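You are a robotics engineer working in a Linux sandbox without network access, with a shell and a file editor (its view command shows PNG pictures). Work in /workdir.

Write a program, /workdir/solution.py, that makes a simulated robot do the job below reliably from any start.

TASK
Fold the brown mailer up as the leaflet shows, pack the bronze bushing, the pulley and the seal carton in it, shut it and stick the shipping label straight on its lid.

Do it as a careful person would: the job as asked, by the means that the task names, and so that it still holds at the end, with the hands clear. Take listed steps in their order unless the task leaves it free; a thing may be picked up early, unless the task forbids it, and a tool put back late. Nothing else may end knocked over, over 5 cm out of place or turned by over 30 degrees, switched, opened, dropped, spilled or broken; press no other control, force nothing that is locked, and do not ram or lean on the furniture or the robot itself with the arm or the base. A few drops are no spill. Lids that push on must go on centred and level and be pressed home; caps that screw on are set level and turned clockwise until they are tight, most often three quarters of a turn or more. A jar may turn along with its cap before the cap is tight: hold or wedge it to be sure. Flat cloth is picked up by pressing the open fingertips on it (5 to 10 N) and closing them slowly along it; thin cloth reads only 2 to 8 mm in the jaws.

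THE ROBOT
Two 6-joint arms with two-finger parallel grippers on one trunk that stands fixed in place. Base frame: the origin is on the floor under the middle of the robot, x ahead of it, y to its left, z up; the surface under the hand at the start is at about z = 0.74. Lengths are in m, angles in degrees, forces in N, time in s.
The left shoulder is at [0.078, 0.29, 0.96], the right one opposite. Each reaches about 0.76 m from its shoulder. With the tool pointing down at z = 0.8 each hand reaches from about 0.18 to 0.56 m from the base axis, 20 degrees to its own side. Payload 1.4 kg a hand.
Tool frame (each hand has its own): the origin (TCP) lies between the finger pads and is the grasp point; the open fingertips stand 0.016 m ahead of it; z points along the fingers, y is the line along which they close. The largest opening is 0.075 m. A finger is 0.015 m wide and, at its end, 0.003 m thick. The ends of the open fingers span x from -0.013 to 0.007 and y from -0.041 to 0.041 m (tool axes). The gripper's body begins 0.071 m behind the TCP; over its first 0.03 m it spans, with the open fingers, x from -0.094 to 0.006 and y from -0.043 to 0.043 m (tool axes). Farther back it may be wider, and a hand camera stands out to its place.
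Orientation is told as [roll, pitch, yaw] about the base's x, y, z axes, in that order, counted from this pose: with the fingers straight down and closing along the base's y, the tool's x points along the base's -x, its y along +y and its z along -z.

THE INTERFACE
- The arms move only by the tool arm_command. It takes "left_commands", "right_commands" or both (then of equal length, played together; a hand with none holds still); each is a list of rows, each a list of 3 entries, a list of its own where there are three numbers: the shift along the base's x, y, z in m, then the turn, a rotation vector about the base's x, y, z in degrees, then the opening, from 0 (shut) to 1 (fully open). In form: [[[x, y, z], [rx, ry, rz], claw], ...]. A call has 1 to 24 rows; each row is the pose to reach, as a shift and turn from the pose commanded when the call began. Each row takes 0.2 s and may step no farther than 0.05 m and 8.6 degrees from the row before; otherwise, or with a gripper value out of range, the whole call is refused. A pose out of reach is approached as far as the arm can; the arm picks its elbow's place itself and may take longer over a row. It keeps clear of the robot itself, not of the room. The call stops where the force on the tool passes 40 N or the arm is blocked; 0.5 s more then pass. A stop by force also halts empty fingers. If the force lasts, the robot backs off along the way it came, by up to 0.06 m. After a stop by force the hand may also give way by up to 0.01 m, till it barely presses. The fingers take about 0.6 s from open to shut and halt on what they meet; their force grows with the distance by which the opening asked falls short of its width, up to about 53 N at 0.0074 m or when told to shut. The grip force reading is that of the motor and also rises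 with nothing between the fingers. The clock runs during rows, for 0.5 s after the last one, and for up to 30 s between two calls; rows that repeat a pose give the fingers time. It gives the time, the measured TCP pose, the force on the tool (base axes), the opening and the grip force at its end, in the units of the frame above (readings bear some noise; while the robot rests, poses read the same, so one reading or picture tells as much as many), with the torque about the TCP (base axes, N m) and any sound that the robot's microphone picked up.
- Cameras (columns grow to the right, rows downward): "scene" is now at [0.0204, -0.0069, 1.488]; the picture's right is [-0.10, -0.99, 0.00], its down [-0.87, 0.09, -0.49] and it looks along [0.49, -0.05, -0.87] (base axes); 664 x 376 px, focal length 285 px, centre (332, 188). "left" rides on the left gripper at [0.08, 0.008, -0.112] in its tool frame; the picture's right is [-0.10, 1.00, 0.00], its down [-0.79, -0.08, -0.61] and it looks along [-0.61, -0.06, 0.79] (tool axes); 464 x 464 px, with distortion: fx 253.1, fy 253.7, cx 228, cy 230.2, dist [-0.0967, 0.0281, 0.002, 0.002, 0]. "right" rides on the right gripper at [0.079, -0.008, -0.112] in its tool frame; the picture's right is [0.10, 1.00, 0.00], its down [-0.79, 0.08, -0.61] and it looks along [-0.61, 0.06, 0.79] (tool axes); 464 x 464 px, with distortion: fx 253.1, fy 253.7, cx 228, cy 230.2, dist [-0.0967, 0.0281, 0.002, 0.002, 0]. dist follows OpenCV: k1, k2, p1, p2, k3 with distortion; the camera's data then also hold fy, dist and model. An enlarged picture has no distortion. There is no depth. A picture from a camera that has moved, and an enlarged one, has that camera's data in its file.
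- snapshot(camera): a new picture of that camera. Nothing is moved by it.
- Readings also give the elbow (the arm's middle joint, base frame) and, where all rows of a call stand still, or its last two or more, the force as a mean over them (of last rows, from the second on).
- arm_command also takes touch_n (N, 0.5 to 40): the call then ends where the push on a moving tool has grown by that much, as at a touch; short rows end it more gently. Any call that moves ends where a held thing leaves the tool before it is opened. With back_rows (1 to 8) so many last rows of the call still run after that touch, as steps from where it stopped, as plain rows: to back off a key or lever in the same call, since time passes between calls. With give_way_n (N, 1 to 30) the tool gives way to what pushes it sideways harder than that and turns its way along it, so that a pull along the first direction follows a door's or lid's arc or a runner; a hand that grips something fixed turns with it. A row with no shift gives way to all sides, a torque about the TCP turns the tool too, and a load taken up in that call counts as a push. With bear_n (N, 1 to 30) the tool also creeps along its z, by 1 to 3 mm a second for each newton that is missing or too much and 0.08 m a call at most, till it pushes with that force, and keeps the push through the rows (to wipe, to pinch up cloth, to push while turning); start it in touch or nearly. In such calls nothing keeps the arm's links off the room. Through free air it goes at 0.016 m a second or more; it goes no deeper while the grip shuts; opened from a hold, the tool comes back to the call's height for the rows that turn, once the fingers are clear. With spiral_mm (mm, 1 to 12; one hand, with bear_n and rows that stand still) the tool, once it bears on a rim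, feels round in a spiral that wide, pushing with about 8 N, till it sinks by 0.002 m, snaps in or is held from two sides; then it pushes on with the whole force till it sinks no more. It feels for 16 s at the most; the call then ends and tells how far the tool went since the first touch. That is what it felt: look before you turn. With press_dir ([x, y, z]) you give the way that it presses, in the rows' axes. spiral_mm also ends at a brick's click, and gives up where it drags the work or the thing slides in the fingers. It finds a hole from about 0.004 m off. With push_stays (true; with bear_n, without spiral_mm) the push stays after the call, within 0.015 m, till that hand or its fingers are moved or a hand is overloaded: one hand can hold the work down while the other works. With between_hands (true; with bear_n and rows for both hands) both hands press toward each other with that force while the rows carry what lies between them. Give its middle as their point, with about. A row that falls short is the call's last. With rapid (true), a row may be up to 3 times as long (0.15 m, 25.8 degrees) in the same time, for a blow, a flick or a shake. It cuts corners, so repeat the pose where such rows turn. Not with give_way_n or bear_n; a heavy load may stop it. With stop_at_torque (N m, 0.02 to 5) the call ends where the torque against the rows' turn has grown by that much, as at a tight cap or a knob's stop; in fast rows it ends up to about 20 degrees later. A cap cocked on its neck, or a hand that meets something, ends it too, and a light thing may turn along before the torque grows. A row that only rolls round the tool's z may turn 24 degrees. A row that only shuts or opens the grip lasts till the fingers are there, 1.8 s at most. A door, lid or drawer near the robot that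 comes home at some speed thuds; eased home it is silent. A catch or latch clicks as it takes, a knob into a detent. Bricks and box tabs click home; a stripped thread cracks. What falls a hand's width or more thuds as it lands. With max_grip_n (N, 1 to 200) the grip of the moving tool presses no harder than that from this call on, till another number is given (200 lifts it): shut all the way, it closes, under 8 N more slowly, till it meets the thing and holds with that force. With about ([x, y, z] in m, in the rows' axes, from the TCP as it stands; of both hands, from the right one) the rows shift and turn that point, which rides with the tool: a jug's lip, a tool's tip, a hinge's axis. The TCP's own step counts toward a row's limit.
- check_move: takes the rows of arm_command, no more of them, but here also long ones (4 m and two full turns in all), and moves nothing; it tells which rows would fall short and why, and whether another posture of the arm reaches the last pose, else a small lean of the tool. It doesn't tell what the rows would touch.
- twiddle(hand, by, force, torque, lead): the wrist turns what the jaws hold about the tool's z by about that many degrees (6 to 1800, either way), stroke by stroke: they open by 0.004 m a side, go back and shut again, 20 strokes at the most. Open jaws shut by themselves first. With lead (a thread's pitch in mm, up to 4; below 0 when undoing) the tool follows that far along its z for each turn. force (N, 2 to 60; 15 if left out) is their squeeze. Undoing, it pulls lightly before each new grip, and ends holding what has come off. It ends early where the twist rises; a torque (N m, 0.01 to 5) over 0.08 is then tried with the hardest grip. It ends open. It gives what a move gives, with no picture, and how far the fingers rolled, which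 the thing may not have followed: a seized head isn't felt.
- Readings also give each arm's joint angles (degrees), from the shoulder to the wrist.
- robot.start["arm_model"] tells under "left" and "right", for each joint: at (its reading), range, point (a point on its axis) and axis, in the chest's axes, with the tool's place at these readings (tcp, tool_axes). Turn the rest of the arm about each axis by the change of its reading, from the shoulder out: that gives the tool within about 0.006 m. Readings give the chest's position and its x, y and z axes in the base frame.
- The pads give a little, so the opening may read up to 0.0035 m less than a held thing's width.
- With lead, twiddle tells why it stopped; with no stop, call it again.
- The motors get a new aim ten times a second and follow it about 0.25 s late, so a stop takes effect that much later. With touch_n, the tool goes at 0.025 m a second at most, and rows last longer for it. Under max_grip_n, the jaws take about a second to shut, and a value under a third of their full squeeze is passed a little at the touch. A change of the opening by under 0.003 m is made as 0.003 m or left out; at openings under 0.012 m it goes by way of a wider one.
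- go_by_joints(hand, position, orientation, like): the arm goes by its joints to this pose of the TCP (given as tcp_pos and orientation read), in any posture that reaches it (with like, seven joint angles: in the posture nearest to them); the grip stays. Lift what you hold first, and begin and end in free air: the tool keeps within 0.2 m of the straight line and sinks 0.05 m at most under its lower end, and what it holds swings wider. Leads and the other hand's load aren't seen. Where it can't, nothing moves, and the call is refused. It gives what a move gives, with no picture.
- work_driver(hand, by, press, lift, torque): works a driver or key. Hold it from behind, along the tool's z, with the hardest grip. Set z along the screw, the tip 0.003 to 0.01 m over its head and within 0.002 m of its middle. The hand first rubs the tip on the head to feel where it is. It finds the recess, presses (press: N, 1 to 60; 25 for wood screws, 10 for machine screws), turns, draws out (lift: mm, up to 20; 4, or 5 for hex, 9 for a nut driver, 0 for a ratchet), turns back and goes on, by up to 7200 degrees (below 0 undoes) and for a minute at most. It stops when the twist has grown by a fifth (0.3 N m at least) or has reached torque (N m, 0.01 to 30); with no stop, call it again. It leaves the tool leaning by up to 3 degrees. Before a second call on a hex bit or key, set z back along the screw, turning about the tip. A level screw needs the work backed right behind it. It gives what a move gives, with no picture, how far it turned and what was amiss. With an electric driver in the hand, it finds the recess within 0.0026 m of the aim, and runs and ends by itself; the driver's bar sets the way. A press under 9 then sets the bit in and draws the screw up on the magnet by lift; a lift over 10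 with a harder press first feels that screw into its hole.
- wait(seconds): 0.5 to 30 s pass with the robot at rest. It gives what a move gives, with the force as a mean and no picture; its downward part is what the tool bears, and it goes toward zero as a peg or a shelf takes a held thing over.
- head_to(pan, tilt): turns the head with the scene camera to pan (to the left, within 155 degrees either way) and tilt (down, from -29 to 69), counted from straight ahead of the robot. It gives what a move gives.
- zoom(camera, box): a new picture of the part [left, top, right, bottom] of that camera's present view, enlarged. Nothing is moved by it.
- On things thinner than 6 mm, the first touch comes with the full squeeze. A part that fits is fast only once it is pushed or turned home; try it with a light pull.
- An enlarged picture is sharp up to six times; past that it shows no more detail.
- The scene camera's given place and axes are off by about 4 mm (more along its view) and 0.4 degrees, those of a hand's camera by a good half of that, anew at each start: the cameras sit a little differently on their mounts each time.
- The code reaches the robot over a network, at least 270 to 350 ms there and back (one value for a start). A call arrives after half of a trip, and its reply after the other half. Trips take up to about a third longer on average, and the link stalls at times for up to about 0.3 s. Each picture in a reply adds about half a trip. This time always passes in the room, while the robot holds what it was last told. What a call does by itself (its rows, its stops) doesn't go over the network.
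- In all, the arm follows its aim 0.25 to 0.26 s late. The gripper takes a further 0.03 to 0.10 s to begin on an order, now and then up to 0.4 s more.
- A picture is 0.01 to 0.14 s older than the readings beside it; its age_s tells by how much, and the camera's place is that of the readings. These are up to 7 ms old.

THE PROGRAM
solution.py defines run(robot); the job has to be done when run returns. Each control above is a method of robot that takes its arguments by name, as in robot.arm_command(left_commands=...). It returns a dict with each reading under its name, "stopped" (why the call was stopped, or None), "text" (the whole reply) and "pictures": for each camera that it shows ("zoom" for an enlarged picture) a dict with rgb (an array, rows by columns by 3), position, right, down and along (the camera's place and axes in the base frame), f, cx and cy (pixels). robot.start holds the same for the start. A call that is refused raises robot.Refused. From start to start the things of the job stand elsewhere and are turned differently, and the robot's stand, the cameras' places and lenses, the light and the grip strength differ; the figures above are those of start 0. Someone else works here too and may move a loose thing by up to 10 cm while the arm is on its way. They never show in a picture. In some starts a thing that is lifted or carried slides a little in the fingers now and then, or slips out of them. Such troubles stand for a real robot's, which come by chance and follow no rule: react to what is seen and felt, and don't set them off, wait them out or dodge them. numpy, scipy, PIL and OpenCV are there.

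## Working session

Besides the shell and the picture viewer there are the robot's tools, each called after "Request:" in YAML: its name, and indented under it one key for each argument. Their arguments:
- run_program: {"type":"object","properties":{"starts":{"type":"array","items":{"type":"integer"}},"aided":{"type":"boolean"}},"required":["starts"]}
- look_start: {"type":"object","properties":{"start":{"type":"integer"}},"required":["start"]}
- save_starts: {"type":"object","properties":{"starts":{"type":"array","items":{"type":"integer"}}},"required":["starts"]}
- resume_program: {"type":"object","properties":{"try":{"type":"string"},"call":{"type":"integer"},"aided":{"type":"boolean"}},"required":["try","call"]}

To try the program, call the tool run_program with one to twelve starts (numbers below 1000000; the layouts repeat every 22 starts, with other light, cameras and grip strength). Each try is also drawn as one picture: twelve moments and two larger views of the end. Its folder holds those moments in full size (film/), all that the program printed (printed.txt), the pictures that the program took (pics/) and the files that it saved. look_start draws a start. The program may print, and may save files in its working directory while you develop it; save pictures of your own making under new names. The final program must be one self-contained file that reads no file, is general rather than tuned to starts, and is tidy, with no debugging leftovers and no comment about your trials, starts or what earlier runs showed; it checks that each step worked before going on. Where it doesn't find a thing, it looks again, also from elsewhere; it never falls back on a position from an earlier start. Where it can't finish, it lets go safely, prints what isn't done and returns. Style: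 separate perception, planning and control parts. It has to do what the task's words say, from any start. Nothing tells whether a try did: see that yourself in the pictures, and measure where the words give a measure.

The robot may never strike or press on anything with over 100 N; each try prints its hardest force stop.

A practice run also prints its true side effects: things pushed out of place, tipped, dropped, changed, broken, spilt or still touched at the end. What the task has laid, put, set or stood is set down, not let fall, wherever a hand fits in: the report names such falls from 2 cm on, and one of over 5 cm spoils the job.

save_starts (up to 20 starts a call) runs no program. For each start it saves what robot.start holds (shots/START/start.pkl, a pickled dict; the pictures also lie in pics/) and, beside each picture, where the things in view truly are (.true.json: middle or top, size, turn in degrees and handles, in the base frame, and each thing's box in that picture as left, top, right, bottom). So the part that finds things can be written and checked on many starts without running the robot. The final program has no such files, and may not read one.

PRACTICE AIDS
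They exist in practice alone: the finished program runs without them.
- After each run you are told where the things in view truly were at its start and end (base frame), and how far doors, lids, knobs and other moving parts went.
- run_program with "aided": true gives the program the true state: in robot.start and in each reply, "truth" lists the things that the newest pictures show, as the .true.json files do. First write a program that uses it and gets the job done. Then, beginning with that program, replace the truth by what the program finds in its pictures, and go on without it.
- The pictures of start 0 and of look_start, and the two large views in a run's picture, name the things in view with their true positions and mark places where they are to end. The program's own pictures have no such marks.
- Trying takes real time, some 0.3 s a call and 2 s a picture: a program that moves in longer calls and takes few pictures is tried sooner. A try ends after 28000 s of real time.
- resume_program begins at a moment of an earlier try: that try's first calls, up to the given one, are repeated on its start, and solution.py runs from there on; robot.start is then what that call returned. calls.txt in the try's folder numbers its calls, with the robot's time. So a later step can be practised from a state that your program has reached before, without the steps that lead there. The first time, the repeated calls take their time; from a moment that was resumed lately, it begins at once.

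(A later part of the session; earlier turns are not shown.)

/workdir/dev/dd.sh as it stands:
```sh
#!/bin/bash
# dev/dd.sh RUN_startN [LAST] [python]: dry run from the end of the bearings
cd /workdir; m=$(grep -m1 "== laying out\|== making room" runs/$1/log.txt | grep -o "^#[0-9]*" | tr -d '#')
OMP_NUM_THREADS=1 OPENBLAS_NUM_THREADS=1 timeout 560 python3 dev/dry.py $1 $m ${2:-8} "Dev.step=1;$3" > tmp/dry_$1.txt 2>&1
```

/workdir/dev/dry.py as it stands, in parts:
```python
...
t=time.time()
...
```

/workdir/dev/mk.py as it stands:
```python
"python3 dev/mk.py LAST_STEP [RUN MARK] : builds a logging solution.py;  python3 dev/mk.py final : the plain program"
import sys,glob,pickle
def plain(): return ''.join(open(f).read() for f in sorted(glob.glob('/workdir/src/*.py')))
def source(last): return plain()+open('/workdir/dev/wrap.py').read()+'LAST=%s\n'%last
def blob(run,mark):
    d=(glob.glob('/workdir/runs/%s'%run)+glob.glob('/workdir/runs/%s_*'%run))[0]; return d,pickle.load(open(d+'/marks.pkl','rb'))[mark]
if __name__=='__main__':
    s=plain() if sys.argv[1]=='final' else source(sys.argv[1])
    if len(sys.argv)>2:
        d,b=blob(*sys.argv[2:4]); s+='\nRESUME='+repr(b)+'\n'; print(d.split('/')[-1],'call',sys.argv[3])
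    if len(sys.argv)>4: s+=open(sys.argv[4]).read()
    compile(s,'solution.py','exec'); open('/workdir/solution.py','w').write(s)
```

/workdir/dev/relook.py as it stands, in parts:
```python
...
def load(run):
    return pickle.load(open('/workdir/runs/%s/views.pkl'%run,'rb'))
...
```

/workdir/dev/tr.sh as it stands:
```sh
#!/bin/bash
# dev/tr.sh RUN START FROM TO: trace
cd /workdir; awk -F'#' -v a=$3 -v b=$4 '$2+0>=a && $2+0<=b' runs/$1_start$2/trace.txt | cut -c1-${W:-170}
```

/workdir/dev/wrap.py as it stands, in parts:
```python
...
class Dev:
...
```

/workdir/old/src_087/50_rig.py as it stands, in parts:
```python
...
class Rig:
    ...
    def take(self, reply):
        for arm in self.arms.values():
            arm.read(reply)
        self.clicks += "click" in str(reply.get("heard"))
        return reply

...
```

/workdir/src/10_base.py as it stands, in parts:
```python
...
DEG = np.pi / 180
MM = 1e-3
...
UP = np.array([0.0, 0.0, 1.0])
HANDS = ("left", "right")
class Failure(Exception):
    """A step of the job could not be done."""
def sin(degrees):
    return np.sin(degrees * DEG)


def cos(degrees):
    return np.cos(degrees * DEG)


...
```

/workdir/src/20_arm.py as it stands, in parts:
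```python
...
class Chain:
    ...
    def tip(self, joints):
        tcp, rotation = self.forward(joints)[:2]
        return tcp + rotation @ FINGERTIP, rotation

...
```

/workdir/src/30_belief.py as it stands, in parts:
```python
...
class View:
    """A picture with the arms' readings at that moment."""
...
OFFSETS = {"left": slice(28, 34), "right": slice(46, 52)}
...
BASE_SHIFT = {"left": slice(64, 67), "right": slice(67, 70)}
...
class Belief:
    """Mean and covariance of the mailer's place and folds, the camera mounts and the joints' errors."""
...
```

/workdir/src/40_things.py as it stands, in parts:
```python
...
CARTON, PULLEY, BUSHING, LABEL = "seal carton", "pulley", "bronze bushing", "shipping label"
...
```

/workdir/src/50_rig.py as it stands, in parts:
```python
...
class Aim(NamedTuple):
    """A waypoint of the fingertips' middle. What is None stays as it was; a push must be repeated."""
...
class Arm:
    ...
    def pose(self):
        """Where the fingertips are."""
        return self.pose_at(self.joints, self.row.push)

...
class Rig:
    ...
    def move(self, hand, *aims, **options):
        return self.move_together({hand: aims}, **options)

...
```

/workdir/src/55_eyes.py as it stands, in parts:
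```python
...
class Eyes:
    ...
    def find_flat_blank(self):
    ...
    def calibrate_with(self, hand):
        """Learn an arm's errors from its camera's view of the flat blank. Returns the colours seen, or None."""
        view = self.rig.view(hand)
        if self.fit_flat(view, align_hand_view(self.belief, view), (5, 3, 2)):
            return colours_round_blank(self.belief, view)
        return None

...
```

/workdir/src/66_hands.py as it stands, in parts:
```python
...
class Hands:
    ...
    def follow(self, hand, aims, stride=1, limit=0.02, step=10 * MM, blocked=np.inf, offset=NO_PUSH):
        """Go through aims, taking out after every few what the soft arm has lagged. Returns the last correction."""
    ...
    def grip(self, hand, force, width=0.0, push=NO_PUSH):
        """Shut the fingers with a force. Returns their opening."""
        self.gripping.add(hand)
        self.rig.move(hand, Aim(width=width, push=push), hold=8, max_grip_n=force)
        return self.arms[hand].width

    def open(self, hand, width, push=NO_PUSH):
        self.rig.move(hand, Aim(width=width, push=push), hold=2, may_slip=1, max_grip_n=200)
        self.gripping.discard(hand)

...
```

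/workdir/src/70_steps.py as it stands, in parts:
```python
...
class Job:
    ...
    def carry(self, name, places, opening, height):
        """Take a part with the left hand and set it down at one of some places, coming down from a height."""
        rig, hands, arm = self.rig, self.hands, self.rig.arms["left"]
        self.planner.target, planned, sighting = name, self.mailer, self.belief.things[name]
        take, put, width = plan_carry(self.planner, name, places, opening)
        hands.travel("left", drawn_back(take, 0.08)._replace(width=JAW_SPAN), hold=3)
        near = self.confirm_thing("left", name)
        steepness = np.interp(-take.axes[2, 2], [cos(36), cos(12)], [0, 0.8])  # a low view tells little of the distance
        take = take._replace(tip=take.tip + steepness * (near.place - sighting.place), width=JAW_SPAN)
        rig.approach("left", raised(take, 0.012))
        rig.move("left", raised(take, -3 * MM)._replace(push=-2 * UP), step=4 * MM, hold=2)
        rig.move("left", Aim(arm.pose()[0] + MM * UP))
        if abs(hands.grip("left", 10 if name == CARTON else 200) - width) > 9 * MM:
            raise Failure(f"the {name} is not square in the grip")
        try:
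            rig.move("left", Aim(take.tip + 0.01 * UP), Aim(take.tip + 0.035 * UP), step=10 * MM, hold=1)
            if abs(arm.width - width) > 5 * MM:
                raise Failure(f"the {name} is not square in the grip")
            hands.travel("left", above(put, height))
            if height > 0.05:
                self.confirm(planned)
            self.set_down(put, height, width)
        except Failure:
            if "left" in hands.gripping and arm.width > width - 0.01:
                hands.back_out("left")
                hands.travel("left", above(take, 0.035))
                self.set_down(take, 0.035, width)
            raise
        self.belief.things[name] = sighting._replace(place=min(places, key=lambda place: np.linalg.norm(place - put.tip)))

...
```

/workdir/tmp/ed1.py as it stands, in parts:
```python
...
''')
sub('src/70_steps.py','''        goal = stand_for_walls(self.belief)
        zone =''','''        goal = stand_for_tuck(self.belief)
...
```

```bash
cd /workdir && sed -n '/^# Planning: the parts/,/^def way_from_flaps/p' src/64_folds.py | head -130
```

```text
# Planning: the parts and the label
# ======================================================================================

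CLEAR_X, CLEAR_Y = 71.0, -40.0  # the wings and the tuck flap come down beyond these lines


class Carry(NamedTuple):
    take: Aim
    put: Aim
    width: float


def above(aim, height):
    """An aim some way up, half along the tool's lean, with the fingers left as they are."""
    return Aim(aim.tip + height * aim.axes[:, 2] * [0.5, 0.5, 1] / aim.axes[2, 2], aim.axes)


def plan_take(planner, name, width, headings):
    """The cost of the left hand's best grip on a part, as upright as it can be, and that grip."""
    place, grips, leans = planner.belief.things[name].place, [], np.array([0, 12, 20, 28, 36, 44, 50])
    for lean, heading in itertools.product(leans, headings):
        axes = leaning((cos(heading), sin(heading)), lean, (cos(heading), sin(heading)))
        grips.append(Aim(place + 8 * MM * axes[:, 2] * [1, 1, 0] + (2 + 7 * sin(lean)) * MM * UP, axes, width + 0.025))
    cost, number = planner.choose("left", [[raised(aim, 3 * MM), drawn_back(aim, 0.08)] for aim in grips],
                                  [[planner.belief.mailer()]] * 2, None, np.repeat(leans / 8, len(headings)) ** 2)
    return cost, grips[number]


def plan_put(planner, name, take, places, width):
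    """The cost and the aim of setting a part down at one of some places: narrow way along the box, maybe tilted on its rim."""
    mailer = planner.belief.mailer()
    body = (planner.belief.things[name].at(SHAPES[name]) - take.tip) @ take.axes
    tilts = np.degrees(np.arccos(np.clip(ATTITUDES[:, 2] @ take.axes[2], -1, 1)))
    puts, penalties = [], []
    for place, number in itertools.product(places, np.flatnonzero(tilts < 28)):
        points = body @ ATTITUDES[number].T
        puts.append(Aim(place - np.r_[points[:, :2].mean(0), points[:, 2].min()], ATTITUDES[number], width))
        penalties.append((tilts[number] / 10) ** 2 + (max(np.ptp(points @ mailer.axes[:, 0]) - 0.042, 0) / (2 * MM)) ** 2)
    sequences = [[above(put, height)._replace(width=width) for height in (0.002, 0.04, 0.08)] for put in puts]
    cost, number = planner.choose("left", sequences, [[mailer]] * 3, None, np.array(penalties))
    return cost, puts[number]


def plan_carry(planner, name, places, opening):
    """How a part is taken and set down at one of some places."""
    yaw, options = planner.belief.things[name].yaw, []
    ways = [(0.04, (yaw, yaw + 180)), (0.05, (yaw - 90, yaw + 90))] if name == CARTON else [(np.ptp(SHAPES[name][:, 0]), range(0, 360, 15))]
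    for width, headings in ways:
        take_cost, take = plan_take(planner, name, width, headings)
        put_cost, put = plan_put(planner, name, take, places, width + opening)
        options.append((take_cost + put_cost, "left", Carry(take, put, width)))
    return best_option(options)[1]


def outline_in(mailer, name, sighting):
    """The upper outline of a part in the mailer's frame, in mm."""
    shape = SHAPES[name]
    return (sighting.at(shape[shape[:, 2] > 0.01]) - mailer.origin) @ mailer.axes / MM


def is_inside(mailer, sighting):
    return (np.abs((sighting.place - mailer.origin) @ mailer.axes)[:2] < [0.08, 0.045]).all()


def way_from_flaps(mailer, name, sighting):
```

```bash
cd /workdir && dev/tr.sh 110 22 93 104; dev/tr.sh 110 22 113 124; dev/tr.sh 110 22 156 170; echo; dev/tr.sh 110 36 50 61;  dev/tr.sh 110 36 90 101; echo; dev/tr.sh 110 39 731 742; dev/tr.sh 110 39 776 785
```

```text
#94 l [-223 65 75] lag[-2 -0 1] F[0 -6 1] w75  
#96 l [-205 84 25] lag[-0 1 5] F[-0 -7 -1] w75  
#97 l [-201 95 16] lag[1 -3 2] F[0 -8 2] w75  
#98 l [-199 91 15] lag[-1 1 2] F[1 -5 1] w75  
#99 l [-197 93 16] lag[-2 -2 1] F[1 -2 1] w75  
#100 l [-199 92 15] lag[-0 -1 2] F[0 -2 0] w75  
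#101 l [-202 88 1] lag[2 3 1] F[-0 -5 6] w75  
#102 l [-202 89 3] lag[0 -0 -0] F[-1 6 -0] w75  
#103 l [-201 89 4] lag[-0 -1 -2] F[-1 3 -0] w0  
#104 l [-201 89 4] lag[-0 -1 -2] F[0 5 -0] w15  
#114 l [-201 73 73] lag[-4 0 3] F[-1 -5 -0] w75  
#116 l [-193 96 24] lag[1 2 6] F[1 -7 0] w75  
#117 l [-190 102 13] lag[2 3 4] F[-1 -8 1] w75  
#118 l [-188 108 15] lag[0 -3 2] F[-0 -5 1] w75  
#119 l [-188 106 14] lag[-0 -1 3] F[-1 -4 -0] w75  
#120 l [-188 100 2] lag[0 5 1] F[-1 3 8] w75  
#121 l [-187 100 2] lag[-1 1 1] F[0 6 -2] w75  
#122 l [-189 100 7] lag[0 -0 -5] F[-0 4 -1] w0  
#123 l [-189 100 8] lag[0 -0 -5] F[-1 -1 -1] w15  
#124 l [-202 73 73] lag[-1 2 2] F[0 5 -1] w15  
#158 l [-163 121 62] lag[-5 1 2] F[-0 -5 0] w75  
#160 l [-156 162 23] lag[-0 3 6] F[-1 -7 1] w75  
#161 l [-155 173 16] lag[1 3 3] F[-1 -8 1] w75  
#162 l [-154 179 21] lag[0 -3 -2] F[0 -2 1] w75  
#163 l [-154 171 14] lag[0 5 4] F[-0 -7 1] w75  
#164 l [-154 175 18] lag[-0 1 1] F[-1 -8 2] w75  
#165 l [-153 177 4] lag[-1 -1 -1] F[-2 -8 6] w75 (465,-68,-107) 
#166 l [-152 177 4] lag[-1 0 1] F[-1 -8 2] w75  
#167 l [-151 176 4] lag[-2 1 2] F[-1 -7 2] w37 (464,-68,-107) 
#168 l [-152 169 28] lag[-2 7 14] F[0 1 -3] w37  
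#169 l [-469 -81 33] lag[-4 5 10] F[-1 2 -2] w37  
#170 l [-474 -77 25] lag[-5 2 4] F[1 -3 1] w37  

#51 l [-298 188 76] lag[-2 1 3] F[-1 -8 0] w75  
#53 l [-287 199 27] lag[1 3 3] F[0 -6 0] w75  
#54 l [-286 206 15] lag[3 -0 1] F[-2 -7 1] w75  
#55 l [-283 209 17] lag[-0 -3 -0] F[-1 -7 0] w75  
#56 l [-282 207 17] lag[-1 -1 -0] F[-1 -4 -0] w75  
#57 l [-284 205 16] lag[1 1 1] F[-2 -5 0] w75  
#58 l [-286 203 -0] lag[3 3 2] F[0 -2 7] w75  
#59 l [-288 203 1] lag[2 -0 -0] F[1 8 -1] w75  
#60 l [-288 205 7] lag[2 -3 -7] F[1 3 0] w26  
#61 l [-288 206 8] lag[2 -3 -7] F[-1 -1 -1] w41  
#91 l [-289 190 76] lag[-0 1 4] F[-1 -6 0] w75  
#93 l [-285 205 26] lag[1 3 4] F[-1 -8 -0] w75  
#94 l [-283 217 15] lag[0 -3 2] F[-1 -6 1] w75  
#95 l [-283 214 14] lag[0 -0 2] F[-1 -7 0] w75  
#96 l [-284 211 -0] lag[1 3 2] F[-0 -2 6] w75  
#97 l [-284 210 -0] lag[0 0 1] F[1 7 1] w75  
#98 l [-283 211 1] lag[-0 -0 -0] F[1 6 -0] w37  
#99 l [-283 211 32] lag[1 4 7] F[0 1 -3] w37  
#100 l [-570 -39 35] lag[-3 5 4] F[-1 2 -2] w37  
#101 l [-574 -33 25] lag[1 1 1] F[-1 -1 1] w37  

#732 l [-489 -67 81] lag[1 1 1] F[1 -0 1] w75  
#734 l [-488 -69 28] lag[-1 4 1] F[-1 1 1] w75  
#735 l [-489 -67 13] lag[1 2 1] F[-0 0 1] w75  
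#736 l [-489 -66 12] lag[0 1 2] F[0 -1 1] w75  
#737 l [-488 -67 2] lag[-0 2 -3] F[1 -2 7] w75  
#738 l [-489 -67 2] lag[0 0 1] F[-1 3 -0] w75  
#739 l [-489 -68 3] lag[0 1 0] F[-2 3 -1] w0  
#740 l [-488 -67 3] lag[-0 0 0] F[-1 1 -1] w15  
#741 l [-488 -68 77] lag[0 1 0] F[0 -0 -1] w15  
#742 l [-469 -131 218] lag[-2 0 1] F[1 0 -3] w0  
#777 l [-563 -52 27] lag[-0 3 1] F[0 0 1] w75  
#778 l [-565 -50 13] lag[1 2 1] F[0 0 1] w75  
#779 l [-563 -48 12] lag[-0 0 2] F[1 -1 0] w75  
#780 l [-562 -49 2] lag[-1 1 -3] F[1 -2 7] w75  
#781 l [-563 -49 3] lag[0 0 0] F[-1 0 1] w75  
#782 l [-563 -49 3] lag[0 -0 0] F[-2 3 0] w38  
#783 l [-562 -49 34] lag[0 0 0] F[-1 -0 -2] w0  
#784 l [-563 -50 34] lag[1 1 -0] F[-0 -0 1] w15  
#785 l [-563 -50 108] lag[0 1 1] F[0 0 -1] w15  
```

```bash
cd /workdir && python3 - <<'E'
import sys; sys.path.insert(0,'dev'); from ed import *
sub('src/64_folds.py','''        grips.append(Aim(place + 8 * MM * axes[:, 2] * [1, 1, 0] + (2 + 7 * sin(lean)) * MM * UP, axes, width + 0.025))
''','''        beyond = (2.5 - 17 * sin(lean)) * np.array([cos(heading), sin(heading), 0])  # so that the pads' middle meets the part's
        grips.append(Aim(place + (beyond + (2 + 7 * sin(lean)) * UP) * MM, axes, width + 0.025))
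''')
sub('src/70_steps.py','''        rig.move("left", Aim(arm.pose()[0] + MM * UP))
        if abs(hands.grip("left", 10 if name == CARTON else 200) - width) > 9 * MM:
            raise Failure(f"the {name} is not square in the grip")
''','''        hands.follow("left", [Aim(np.r_[take.tip[:2], arm.pose()[0][2] + MM])] * 2, limit=0.006)
        for force in (10,) if name == CARTON else (9, 200):
            if abs(hands.grip("left", force) - width) > 9 * MM:
                raise Failure(f"the {name} is not square in the grip")
''')
E
dev/dd.sh 110_start22 1; tail -12 tmp/dry_110_start22.txt | cut -c1-150; python3 dev/mk.py 8; python3 - <<'E'
import sys; sys.path.insert(0,'/workdir/dev'); import mk,os,pickle; os.chdir('/workdir/tmp'); exec(mk.source(0))
P=builtins.print
def getview(d):
    n,p,j,w=d['view']; return View(n,dict(p,rgb=cv2.imdecode(p['rgb'],1)),j,w)
for run in ('110_start21','110_start4','110_start35','110_start31'):
    V=pickle.load(open('/workdir/runs/%s/views.pkl'%run,'rb')); b=Belief()
    class Rg:
        k=0
        def view(s,name,box=None): s.k+=1; return getview(V[s.k-1])
        def turn_head(s,*a): pass
    e=Eyes(Rg(),b); Eyes.find_flat_blank=Eyes.find_flat_blank; 
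    Dev.truth={t['name']:t for t in V[0]['truth']}; e.find_flat_blank(); o=''
    while V[e.rig.k]['view'][0]!='scene':
        v=V[e.rig.k]['view']
        if v[2][v[0]][2]<52*DEG: e.rig.k+=1; continue
        o+=v[0][0]+('' if e.calibrate_with(v[0]) else 'X')
    P(run,o,[(np.round(b.mean[OFFSETS[h]]/DEG,1).tolist(),np.round(b.mean[BASE_SHIFT[h]]*1e3).tolist()) for h in HANDS],np.round((b.mean[:2]-Dev.truth['brown mailer']['centre'][:2])*1e3,1))
E
```

```text
#50 == making room for the work (0 s)
#50 > setting the pulley aside
  carry lean 0 cost 0.0
  carry take lean 0 put tilt 0 z [0.0, 0.0, -1.0] x [-0.8, -0.6, 0.0]
#66 > setting the seal carton aside
  carry lean 0 cost 0.0
  carry take lean 0 put tilt 0 z [0.0, 0.0, -1.0] x [-0.0, -1.0, 0.0]
#81 > setting the bronze bushing aside
  cost left 12 best_option<best_option
  carry lean 28 cost 12.4
  carry take lean 28 put tilt 2 z [-0.1, 0.44, -0.89] x [0.2, -0.9, -0.5]
ok 97 2 s
110_start21 llllllrrrrr [([0.0, 0.1, -0.0, 3.7, -0.7, -1.7], [18.0, 2.0, -0.0]), ([-0.1, -0.3, -0.0, -2.8, -0.5, 0.1], [-10.0, -2.0, 4.0])] [ 0.6 -0.1]
110_start4 llllllrrrrr [([-0.3, -0.0, -0.2, 4.1, -0.5, -2.7], [20.0, -1.0, -2.0]), ([0.3, -0.3, -0.5, 3.5, 2.4, -0.8], [13.0, 5.0, -4.0])] [ 1.8 -0.1]
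110_start35 lllllrrrr [([0.1, 0.0, -0.3, 2.8, 0.5, -0.0], [12.0, 1.0, 0.0]), ([-0.1, -0.3, -0.1, -4.6, 0.5, -0.8], [-19.0, 0.0, 6.0])] [-0.4  0.1]
110_start31 lllllrrrrrr [([0.7, 0.4, -0.0, 3.7, 2.7, -3.7], [17.0, -5.0, 1.0]), ([-0.0, -0.3, -0.2, 3.8, -0.1, -0.9], [16.0, 1.0, -5.0])] [-1.  -0.6]
```

Request:
run_program:
  starts: [4,21,31,24,32,35,22,36,101,102,106,111]
  aided: true

```text
start 4: the program ran to its end; ended at 1976 s after 825 calls; force stops 0; side effects: none; picture: runs/114_start4/film.png
truly, at the start (base frame, m): brown mailer middle [0.361, 0.098, 0.741], turned -127.0 degrees; bronze bushing middle [0.416, 0.391, 0.749], turned 8.0 degrees; brown mailer inside top [0.364, 0.095, 0.743], turned -127.0 degrees; pulley middle [0.605, 0.334, 0.748], turned 37.0 degrees; seal carton middle [0.317, 0.54, 0.748], turned 86.0 degrees; shipping label middle [0.507, -0.196, 0.815], turned -69.0 degrees; brown mailer left front ear middle [0.363, 0.236, 0.741], turned to -0.0 degrees (shut 90.0, open 0.0); label feeder middle [0.551, -0.179, 0.777], turned -69.0 degrees; brown mailer left wall top middle [0.456, 0.226, 0.741], turned to -0.0 degrees (shut 90.0, open 0.0); brown mailer left inner wall middle [0.477, 0.253, 0.741], turned to -0.0 degrees (shut 90.0, open 0.0); brown mailer left outer wall middle [0.435, 0.198, 0.741], turned to -0.0 degrees (shut 90.0, open 0.0); brown mailer front wall middle [0.294, 0.147, 0.741], turned to 0.0 degrees (shut 90.0, open 0.0); brown mailer right lid wing middle [0.429, -0.085, 0.741], turned to 0.0 degrees (shut 90.0, open 0.0); brown mailer right inner wall middle [0.245, -0.058, 0.741], turned to -0.0 degrees (shut 90.0, open 0.0); brown mailer right back ear middle [0.359, -0.041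, 0.741], turned to 0.0 degrees (shut 90.0, open 0.0); brown mailer right wall top middle [0.265, -0.031, 0.741], turned to -0.0 degrees (shut 90.0, open 0.0)
truly, at the end (base frame, m): brown mailer middle [0.409, 0.023, 0.741], turned -88.0 degrees; bronze bushing middle [0.415, 0.077, 0.752], turned 11.0 degrees; shipping label middle [0.408, 0.001, 0.804], turned -87.0 degrees; brown mailer left wall top middle [0.405, 0.113, 0.805], turned to 80.6 degrees (shut 90.0, open 0.0)
truly, parts that move: brown mailer left front ear turns from 90 (shut) to 0 (open) degrees: -0 at the start, -78.1 to 172 on the way, 89.5 at the end; brown mailer left wall top turns from 90 (shut) to 0 (open) degrees: -0 at the start, -0.6 to 98.2 on the way, 80.6 at the end; brown mailer left inner wall turns from 90 (shut) to 0 (open) degrees: -0 at the start, -0 to 111 on the way, 98.7 at the end; brown mailer left outer wall turns from 90 (shut) to 0 (open) degrees: -0 at the start, -0.4 to 90.6 on the way, 89.6 at the end; brown mailer front wall turns from 90 (shut) to 0 (open) degrees: 0 at the start, 0 to 161.1 on the way, 89.2 at the end; brown mailer right lid wing turns from 90 (shut) to 0 (open) degrees: 0 at the start, 0 to 172 on the way, 96.9 at the end; brown mailer right inner wall turns from 90 (shut) to 0 (open) degrees: -0 at the start, -0.1 to 111.3 on the way, 96.9 at the end; brown mailer right back ear turns from 90 (shut) to 0 (open) degrees: 0 at the start, -67.5 to 172 on the way, 89.5 at the end

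start 21: the program ran to its end; ended at 1565 s after 641 calls; force stops 1, the hardest at 45 N; side effects: none; picture: runs/114_start21/film.png
truly, at the start (base frame, m): brown mailer middle [0.494, -0.153, 0.741], turned 26.0 degrees; bronze bushing middle [0.506, 0.258, 0.749], turned 156.0 degrees; brown mailer inside top [0.493, -0.149, 0.743], turned 26.0 degrees; pulley middle [0.532, 0.158, 0.748], turned 57.0 degrees; seal carton middle [0.312, 0.337, 0.748], turned 2.0 degrees; shipping label middle [0.389, -0.375, 0.815], turned -84.0 degrees; brown mailer left back ear middle [0.357, -0.129, 0.741], turned to 0.0 degrees (shut 90.0, open 0.0); brown mailer left outer wall middle [0.382, -0.207, 0.741], turned to -0.0 degrees (shut 90.0, open 0.0); brown mailer left wall top middle [0.35, -0.223, 0.741], turned to -0.0 degrees (shut 90.0, open 0.0); brown mailer left inner wall middle [0.32, -0.237, 0.741], turned to -0.0 degrees (shut 90.0, open 0.0); brown mailer left lid wing middle [0.328, -0.051, 0.741], turned to 0.0 degrees (shut 90.0, open 0.0); brown mailer left front ear middle [0.429, -0.275, 0.741], turned to -0.0 degrees (shut 90.0, open 0.0); brown mailer back wall middle [0.458, -0.078, 0.741], turned to -0.0 degrees (shut 90.0, open 0.0); brown mailer tuck flap middle [0.388, 0.065, 0.741], turned to -0.0 degrees (shut 90.0, open 0.0); brown mailer lid middle [0.422, -0.005, 0.741], turned to -0.0 degrees (shut 90.0, open 0.0); label feeder middle [0.436, -0.37, 0.777], turned -84.0 degrees
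truly, at the end (base frame, m): brown mailer middle [0.399, 0.138, 0.741], turned -90.0 degrees; bronze bushing middle [0.378, 0.501, 0.749], turned -164.0 degrees; brown mailer inside top [0.403, 0.138, 0.743], turned -90.0 degrees; pulley middle [0.526, 0.396, 0.748], turned 89.0 degrees; seal carton middle [0.487, 0.495, 0.748], turned -72.0 degrees; shipping label middle [0.389, -0.375, 0.815], turned -84.0 degrees; label feeder middle [0.436, -0.37, 0.777], turned -84.0 degrees; brown mailer left inner wall middle [0.399, 0.332, 0.743], turned to 1.0 degrees (shut 90.0, open 0.0); brown mailer left wall top middle [0.399, 0.298, 0.742], turned to 0.9 degrees (shut 90.0, open 0.0); brown mailer left front ear middle [0.37, 0.225, 0.772], turned to 96.9 degrees (shut 90.0, open 0.0); brown mailer left outer wall middle [0.399, 0.263, 0.742], turned to 0.0 degrees (shut 90.0, open 0.0); brown mailer left back ear middle [0.452, 0.225, 0.779], turned to 97.8 degrees (shut 90.0, open 0.0); brown mailer left lid wing middle [0.532, 0.243, 0.818], turned to 1.1 degrees (shut 90.0, open 0.0); brown mailer front wall middle [0.347, 0.138, 0.773], turned to 89.5 degrees (shut 90.0, open 0.0)
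truly, parts that move: brown mailer left back ear turns from 90 (shut) to 0 (open) degrees: 0 at the start, -65.7 to 172 on the way, 97.8 at the end; brown mailer left outer wall turns from 90 (shut) to 0 (open) degrees: -0 at the start, -4.3 to 0.3 on the way, 0 at the end; brown mailer left wall top turns from 90 (shut) to 0 (open) degrees: -0 at the start, -0 to 1.1 on the way, 0.9 at the end; brown mailer left inner wall turns from 90 (shut) to 0 (open) degrees: -0 at the start, -0 to 1.2 on the way, 1 at the end; brown mailer left lid wing turns from 90 (shut) to 0 (open) degrees: 0 at the start, 0 to 5.1 on the way, 1.1 at the end; brown mailer left front ear turns from 90 (shut) to 0 (open) degrees: -0 at the start, -77.9 to 172 on the way, 96.9 at the end; brown mailer back wall turns from 90 (shut) to 0 (open) degrees: -0 at the start, -0 to 157.3 on the way, 51 at the end; brown mailer tuck flap turns from 90 (shut) to 0 (open) degrees: -0 at the start, -0 to 52.6 on the way, 24.9 at the end

start 31: the program ran to its end; ended at 2475 s after 1020 calls; force stops 2, the hardest at 44 N; side effects: none; picture: runs/114_start31/film.png
truly, at the start (base frame, m): brown mailer middle [0.39, -0.023, 0.741], turned -106.0 degrees; bronze bushing middle [0.387, 0.231, 0.749], turned 57.0 degrees; brown mailer inside top [0.394, -0.024, 0.743], turned -106.0 degrees; pulley middle [0.388, 0.328, 0.748], turned -35.0 degrees; seal carton middle [0.594, 0.126, 0.748], turned -97.0 degrees; shipping label middle [0.584, -0.354, 0.815], turned -116.0 degrees; brown mailer left front ear middle [0.344, 0.108, 0.741], turned to -0.0 degrees (shut 90.0, open 0.0); brown mailer left wall top middle [0.435, 0.13, 0.741], turned to -0.0 degrees (shut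 90.0, open 0.0); brown mailer left inner wall middle [0.445, 0.163, 0.741], turned to -0.0 degrees (shut 90.0, open 0.0); brown mailer left outer wall middle [0.425, 0.097, 0.741], turned to -0.0 degrees (shut 90.0, open 0.0); brown mailer front wall middle [0.311, 0.0, 0.741], turned to 0.0 degrees (shut 90.0, open 0.0); brown mailer right inner wall middle [0.336, -0.209, 0.741], turned to -0.0 degrees (shut 90.0, open 0.0); brown mailer left back ear middle [0.5, 0.062, 0.741], turned to 0.0 degrees (shut 90.0, open 0.0); brown mailer right wall top middle [0.345, -0.177, 0.741], turned to -0.0 degrees (shut 90.0, open 0.0); brown mailer right outer wall middle [0.355, -0.143, 0.741], turned to -0.0 degrees (shut 90.0, open 0.0); brown mailer right front ear middle [0.28, -0.108, 0.741], turned to -0.0 degrees (shut 90.0, open 0.0)
truly, at the end (base frame, m): brown mailer middle [0.405, 0.115, 0.741], turned -96.0 degrees; bronze bushing middle [0.494, 0.505, 0.749], turned 106.0 degrees; brown mailer inside top [0.409, 0.114, 0.743], turned -96.0 degrees; pulley middle [0.317, 0.532, 0.748], turned 16.0 degrees; seal carton middle [0.411, 0.535, 0.748], turned -19.0 degrees; shipping label middle [0.584, -0.354, 0.815], turned -116.0 degrees; brown mailer left inner wall middle [0.418, 0.253, 0.827], turned to 17.4 degrees (shut 90.0, open 0.0); brown mailer left wall top middle [0.418, 0.248, 0.794], turned to 14.8 degrees (shut 90.0, open 0.0); brown mailer left front ear middle [0.385, 0.208, 0.772], turned to 87.7 degrees (shut 90.0, open 0.0); brown mailer left outer wall middle [0.416, 0.227, 0.766], turned to 51.0 degrees (shut 90.0, open 0.0); brown mailer left lid wing middle [0.473, 0.213, 0.854], turned to -0.2 degrees (shut 90.0, open 0.0); brown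 mailer left back ear middle [0.443, 0.199, 0.772], turned to 96.6 degrees (shut 90.0, open 0.0); brown mailer tuck flap middle [0.444, 0.111, 0.919], turned to 62.7 degrees (shut 90.0, open 0.0); brown mailer front wall middle [0.353, 0.12, 0.773], turned to 89.5 degrees (shut 90.0, open 0.0); label feeder middle [0.628, -0.375, 0.777], turned -116.0 degrees
truly, parts that move: brown mailer left front ear turns from 90 (shut) to 0 (open) degrees: -0 at the start, -78.9 to 155.1 on the way, 87.7 at the end; brown mailer left wall top turns from 90 (shut) to 0 (open) degrees: -0 at the start, -0.3 to 30.2 on the way, 14.8 at the end; brown mailer left inner wall turns from 90 (shut) to 0 (open) degrees: -0 at the start, -0 to 38 on the way, 17.4 at the end; brown mailer left outer wall turns from 90 (shut) to 0 (open) degrees: -0 at the start, -1.1 to 91 on the way, 51 at the end; brown mailer front wall turns from 90 (shut) to 0 (open) degrees: 0 at the start, 0 to 161.5 on the way, 89.5 at the end; brown mailer right inner wall turns from 90 (shut) to 0 (open) degrees: -0 at the start, -0 to 111.1 on the way, 98.2 at the end; brown mailer left back ear turns from 90 (shut) to 0 (open) degrees: 0 at the start, -69 to 172 on the way, 96.6 at the end; brown mailer right wall top turns from 90 (shut) to 0 (open) degrees: -0 at the start, -0.6 to 93 on the way, 81 at the end

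start 24: the program ran to its end; ended at 1960 s after 849 calls; force stops 0; side effects: none; picture: runs/114_start24/film.png
truly, at the start (base frame, m): brown mailer middle [0.478, 0.126, 0.741], turned -74.0 degrees; bronze bushing middle [0.454, 0.378, 0.749], turned 12.0 degrees; brown mailer inside top [0.482, 0.127, 0.743], turned -74.0 degrees; pulley middle [0.49, 0.514, 0.748], turned -50.0 degrees; seal carton middle [0.612, 0.481, 0.748], turned -83.0 degrees; shipping label middle [0.602, -0.249, 0.815], turned -85.0 degrees; brown mailer right front ear middle [0.431, -0.005, 0.741], turned to -0.0 degrees (shut 90.0, open 0.0); brown mailer front wall middle [0.399, 0.103, 0.741], turned to 0.0 degrees (shut 90.0, open 0.0); brown mailer right outer wall middle [0.513, 0.006, 0.741], turned to -0.0 degrees (shut 90.0, open 0.0); brown mailer right wall top middle [0.523, -0.028, 0.741], turned to -0.0 degrees (shut 90.0, open 0.0); brown mailer left front ear middle [0.368, 0.211, 0.741], turned to -0.0 degrees (shut 90.0, open 0.0); brown mailer right inner wall middle [0.532, -0.06, 0.741], turned to -0.0 degrees (shut 90.0, open 0.0); brown mailer left outer wall middle [0.443, 0.246, 0.741], turned to -0.0 degrees (shut 90.0, open 0.0); brown mailer right back ear middle [0.588, 0.041, 0.741], turned to 0.0 degrees (shut 90.0, open 0.0); brown mailer back wall middle [0.558, 0.149, 0.741], turned to -0.0 degrees (shut 90.0, open 0.0); brown mailer left wall top middle [0.434, 0.28, 0.741], turned to -0.0 degrees (shut 90.0, open 0.0)
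truly, at the end (base frame, m): brown mailer middle [0.426, 0.035, 0.741], turned -89.0 degrees; bronze bushing middle [0.442, 0.086, 0.752], turned -1.0 degrees; shipping label middle [0.429, 0.012, 0.804], turned -89.0 degrees; brown mailer left wall top middle [0.424, 0.125, 0.805], turned to 82.2 degrees (shut 90.0, open 0.0)
truly, parts that move: brown mailer right front ear turns from 90 (shut) to 0 (open) degrees: -0 at the start, -78.9 to 172 on the way, 89.5 at the end; brown mailer front wall turns from 90 (shut) to 0 (open) degrees: 0 at the start, 0 to 161.6 on the way, 89.2 at the end; brown mailer right outer wall turns from 90 (shut) to 0 (open) degrees: -0 at the start, -0.1 to 90.6 on the way, 89.6 at the end; brown mailer right wall top turns from 90 (shut) to 0 (open) degrees: -0 at the start, -0 to 98.3 on the way, 81.6 at the end; brown mailer left front ear turns from 90 (shut) to 0 (open) degrees: -0 at the start, -78.9 to 172 on the way, 89.5 at the end; brown mailer right inner wall turns from 90 (shut) to 0 (open) degrees: -0 at the start, -0.1 to 110.4 on the way, 97.7 at the end; brown mailer left outer wall turns from 90 (shut) to 0 (open) degrees: -0 at the start, -0.3 to 90.6 on the way, 89.6 at the end; brown mailer right back ear turns from 90 (shut) to 0 (open) degrees: 0 at the start, -35.5 to 172 on the way, 89.5 at the end

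start 32: the program ran to its end; ended at 2250 s after 938 calls; force stops 0; side effects: none; picture: runs/114_start32/film.png
truly, at the start (base frame, m): brown mailer middle [0.492, 0.093, 0.741], turned -76.0 degrees; bronze bushing middle [0.465, 0.484, 0.749], turned 74.0 degrees; brown mailer inside top [0.496, 0.094, 0.743], turned -76.0 degrees; pulley middle [0.456, 0.388, 0.748], turned -90.0 degrees; seal carton middle [0.572, 0.316, 0.748], turned 110.0 degrees; shipping label middle [0.572, -0.245, 0.815], turned -80.0 degrees; brown mailer front wall middle [0.412, 0.073, 0.741], turned to 0.0 degrees (shut 90.0, open 0.0); brown mailer right front ear middle [0.441, -0.036, 0.741], turned to -0.0 degrees (shut 90.0, open 0.0); brown mailer left front ear middle [0.386, 0.182, 0.741], turned to -0.0 degrees (shut 90.0, open 0.0); brown mailer right outer wall middle [0.523, -0.028, 0.741], turned to -0.0 degrees (shut 90.0, open 0.0); brown mailer right wall top middle [0.532, -0.062, 0.741], turned to -0.0 degrees (shut 90.0, open 0.0); brown mailer right inner wall middle [0.54, -0.094, 0.741], turned to -0.0 degrees (shut 90.0, open 0.0); brown mailer left outer wall middle [0.461, 0.215, 0.741], turned to -0.0 degrees (shut 90.0, open 0.0); brown mailer left wall top middle [0.453, 0.248, 0.741], turned to -0.0 degrees (shut 90.0, open 0.0); brown mailer back wall middle [0.573, 0.114, 0.741], turned to -0.0 degrees (shut 90.0, open 0.0); brown mailer right back ear middle [0.599, 0.004, 0.741], turned to 0.0 degrees (shut 90.0, open 0.0)
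truly, at the end (base frame, m): brown mailer middle [0.396, 0.034, 0.741], turned -91.0 degrees; bronze bushing middle [0.403, 0.083, 0.752], turned 61.0 degrees; shipping label middle [0.398, 0.008, 0.804], turned -92.0 degrees; brown mailer left wall top middle [0.397, 0.124, 0.805], turned to 81.6 degrees (shut 90.0, open 0.0); brown mailer left outer wall middle [0.397, 0.127, 0.773], turned to 89.6 degrees (shut 90.0, open 0.0)
truly, parts that move: brown mailer front wall turns from 90 (shut) to 0 (open) degrees: 0 at the start, 0 to 161.3 on the way, 89.3 at the end; brown mailer right front ear turns from 90 (shut) to 0 (open) degrees: -0 at the start, -78.9 to 172 on the way, 89.5 at the end; brown mailer left front ear turns from 90 (shut) to 0 (open) degrees: -0 at the start, -78.9 to 172 on the way, 89.5 at the end; brown mailer right outer wall turns from 90 (shut) to 0 (open) degrees: -0 at the start, -0.7 to 90.6 on the way, 89.6 at the end; brown mailer right wall top turns from 90 (shut) to 0 (open) degrees: -0 at the start, -2.5 to 98.1 on the way, 80.8 at the end; brown mailer right inner wall turns from 90 (shut) to 0 (open) degrees: -0 at the start, -0 to 108 on the way, 98.4 at the end; brown mailer left outer wall turns from 90 (shut) to 0 (open) degrees: -0 at the start, -1.9 to 90.6 on the way, 89.6 at the end; brown mailer left wall top turns from 90 (shut) to 0 (open) degrees: -0 at the start, -0 to 98.3 on the way, 81.6 at the end

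start 35: the program ran to its end; ended at 1099 s after 474 calls; force stops 1, the hardest at 44 N; side effects: mp bush on the floor; mp bush was dropped, not set down; picture: runs/114_start35/film.png
truly, at the start (base frame, m): brown mailer middle [0.472, -0.017, 0.741], turned -102.0 degrees; bronze bushing middle [0.622, 0.334, 0.749], turned 112.0 degrees; brown mailer inside top [0.476, -0.018, 0.743], turned -102.0 degrees; pulley middle [0.439, 0.241, 0.748], turned 146.0 degrees; seal carton middle [0.596, 0.231, 0.748], turned -82.0 degrees; shipping label middle [0.499, -0.423, 0.815], turned -94.0 degrees; brown mailer right front ear middle [0.368, -0.109, 0.741], turned to -0.0 degrees (shut 90.0, open 0.0); brown mailer front wall middle [0.391, 0.001, 0.741], turned to 0.0 degrees (shut 90.0, open 0.0); brown mailer right outer wall middle [0.445, -0.139, 0.741], turned to -0.0 degrees (shut 90.0, open 0.0); brown mailer right wall top middle [0.438, -0.173, 0.741], turned to -0.0 degrees (shut 90.0, open 0.0); brown mailer right inner wall middle [0.43, -0.206, 0.741], turned to -0.0 degrees (shut 90.0, open 0.0); brown mailer right back ear middle [0.527, -0.145, 0.741], turned to 0.0 degrees (shut 90.0, open 0.0); brown mailer left front ear middle [0.417, 0.11, 0.741], turned to -0.0 degrees (shut 90.0, open 0.0); brown mailer back wall middle [0.553, -0.035, 0.741], turned to -0.0 degrees (shut 90.0, open 0.0); brown mailer left outer wall middle [0.499, 0.105, 0.741], turned to -0.0 degrees (shut 90.0, open 0.0); brown mailer right lid wing middle [0.61, -0.155, 0.741], turned to 0.0 degrees (shut 90.0, open 0.0)
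truly, at the end (base frame, m): brown mailer middle [0.397, 0.133, 0.741], turned -90.0 degrees; brown mailer inside top [0.401, 0.133, 0.743], turned -90.0 degrees; pulley middle [0.37, 0.58, 0.748], turned -164.0 degrees; seal carton middle [0.447, 0.533, 0.748], turned -18.0 degrees; shipping label middle [0.499, -0.423, 0.815], turned -94.0 degrees; brown mailer left inner wall middle [0.396, 0.327, 0.742], turned to 0.1 degrees (shut 90.0, open 0.0); brown mailer left front ear middle [0.324, 0.238, 0.768], turned to -45.0 degrees (shut 90.0, open 0.0); brown mailer left wall top middle [0.396, 0.293, 0.742], turned to 0.2 degrees (shut 90.0, open 0.0); label feeder middle [0.547, -0.427, 0.777], turned -94.0 degrees; brown mailer left outer wall middle [0.396, 0.258, 0.742], turned to 0.1 degrees (shut 90.0, open 0.0); brown mailer left lid wing middle [0.5, 0.239, 0.841], turned to 1.2 degrees (shut 90.0, open 0.0); brown mailer left back ear middle [0.438, 0.22, 0.777], turned to 97.2 degrees (shut 90.0, open 0.0); brown mailer front wall middle [0.34, 0.133, 0.772], turned to 78.8 degrees (shut 90.0, open 0.0)
truly, parts that move: brown mailer right front ear turns from 90 (shut) to 0 (open) degrees: -0 at the start, -78.9 to 172 on the way, 97.5 at the end; brown mailer front wall turns from 90 (shut) to 0 (open) degrees: 0 at the start, 0 to 161.5 on the way, 78.8 at the end; brown mailer right outer wall turns from 90 (shut) to 0 (open) degrees: -0 at the start, -0.5 to 0.7 on the way, 0 at the end; brown mailer right wall top turns from 90 (shut) to 0 (open) degrees: -0 at the start, -0.2 to 0.9 on the way, 0.8 at the end; brown mailer right inner wall turns from 90 (shut) to 0 (open) degrees: -0 at the start, -0.2 to 0.8 on the way, 0.7 at the end; brown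 mailer right back ear turns from 90 (shut) to 0 (open) degrees: 0 at the start, -36.4 to 172 on the way, 97.5 at the end; brown mailer left front ear turns from 90 (shut) to 0 (open) degrees: -0 at the start, -78.9 to 0.1 on the way, -45 at the end; brown mailer back wall turns from 90 (shut) to 0 (open) degrees: -0 at the start, -0.2 to 157.7 on the way, 69.7 at the end

start 22: the program ran to its end; ended at 2018 s after 859 calls; force stops 0; side effects: none; picture: runs/114_start22/film.png
truly, at the start (base frame, m): brown mailer middle [0.463, -0.066, 0.741], turned -105.0 degrees; bronze bushing middle [0.603, 0.104, 0.749], turned 174.0 degrees; brown mailer inside top [0.467, -0.067, 0.743], turned -105.0 degrees; pulley middle [0.301, 0.223, 0.748], turned 62.0 degrees; seal carton middle [0.385, 0.219, 0.748], turned -57.0 degrees; shipping label middle [0.402, -0.423, 0.815], turned -96.0 degrees; brown mailer right front ear middle [0.355, -0.153, 0.741], turned to -0.0 degrees (shut 90.0, open 0.0); brown mailer right outer wall middle [0.43, -0.187, 0.741], turned to -0.0 degrees (shut 90.0, open 0.0); brown mailer right wall top middle [0.421, -0.22, 0.741], turned to -0.0 degrees (shut 90.0, open 0.0); brown mailer right inner wall middle [0.412, -0.253, 0.741], turned to -0.0 degrees (shut 90.0, open 0.0); brown mailer front wall middle [0.383, -0.044, 0.741], turned to 0.0 degrees (shut 90.0, open 0.0); brown mailer left front ear middle [0.414, 0.064, 0.741], turned to -0.0 degrees (shut 90.0, open 0.0); brown mailer right back ear middle [0.512, -0.196, 0.741], turned to 0.0 degrees (shut 90.0, open 0.0); brown mailer left inner wall middle [0.514, 0.121, 0.741], turned to -0.0 degrees (shut 90.0, open 0.0); brown mailer left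 wall top middle [0.505, 0.088, 0.741], turned to -0.0 degrees (shut 90.0, open 0.0); brown mailer left outer wall middle [0.496, 0.055, 0.741], turned to -0.0 degrees (shut 90.0, open 0.0)
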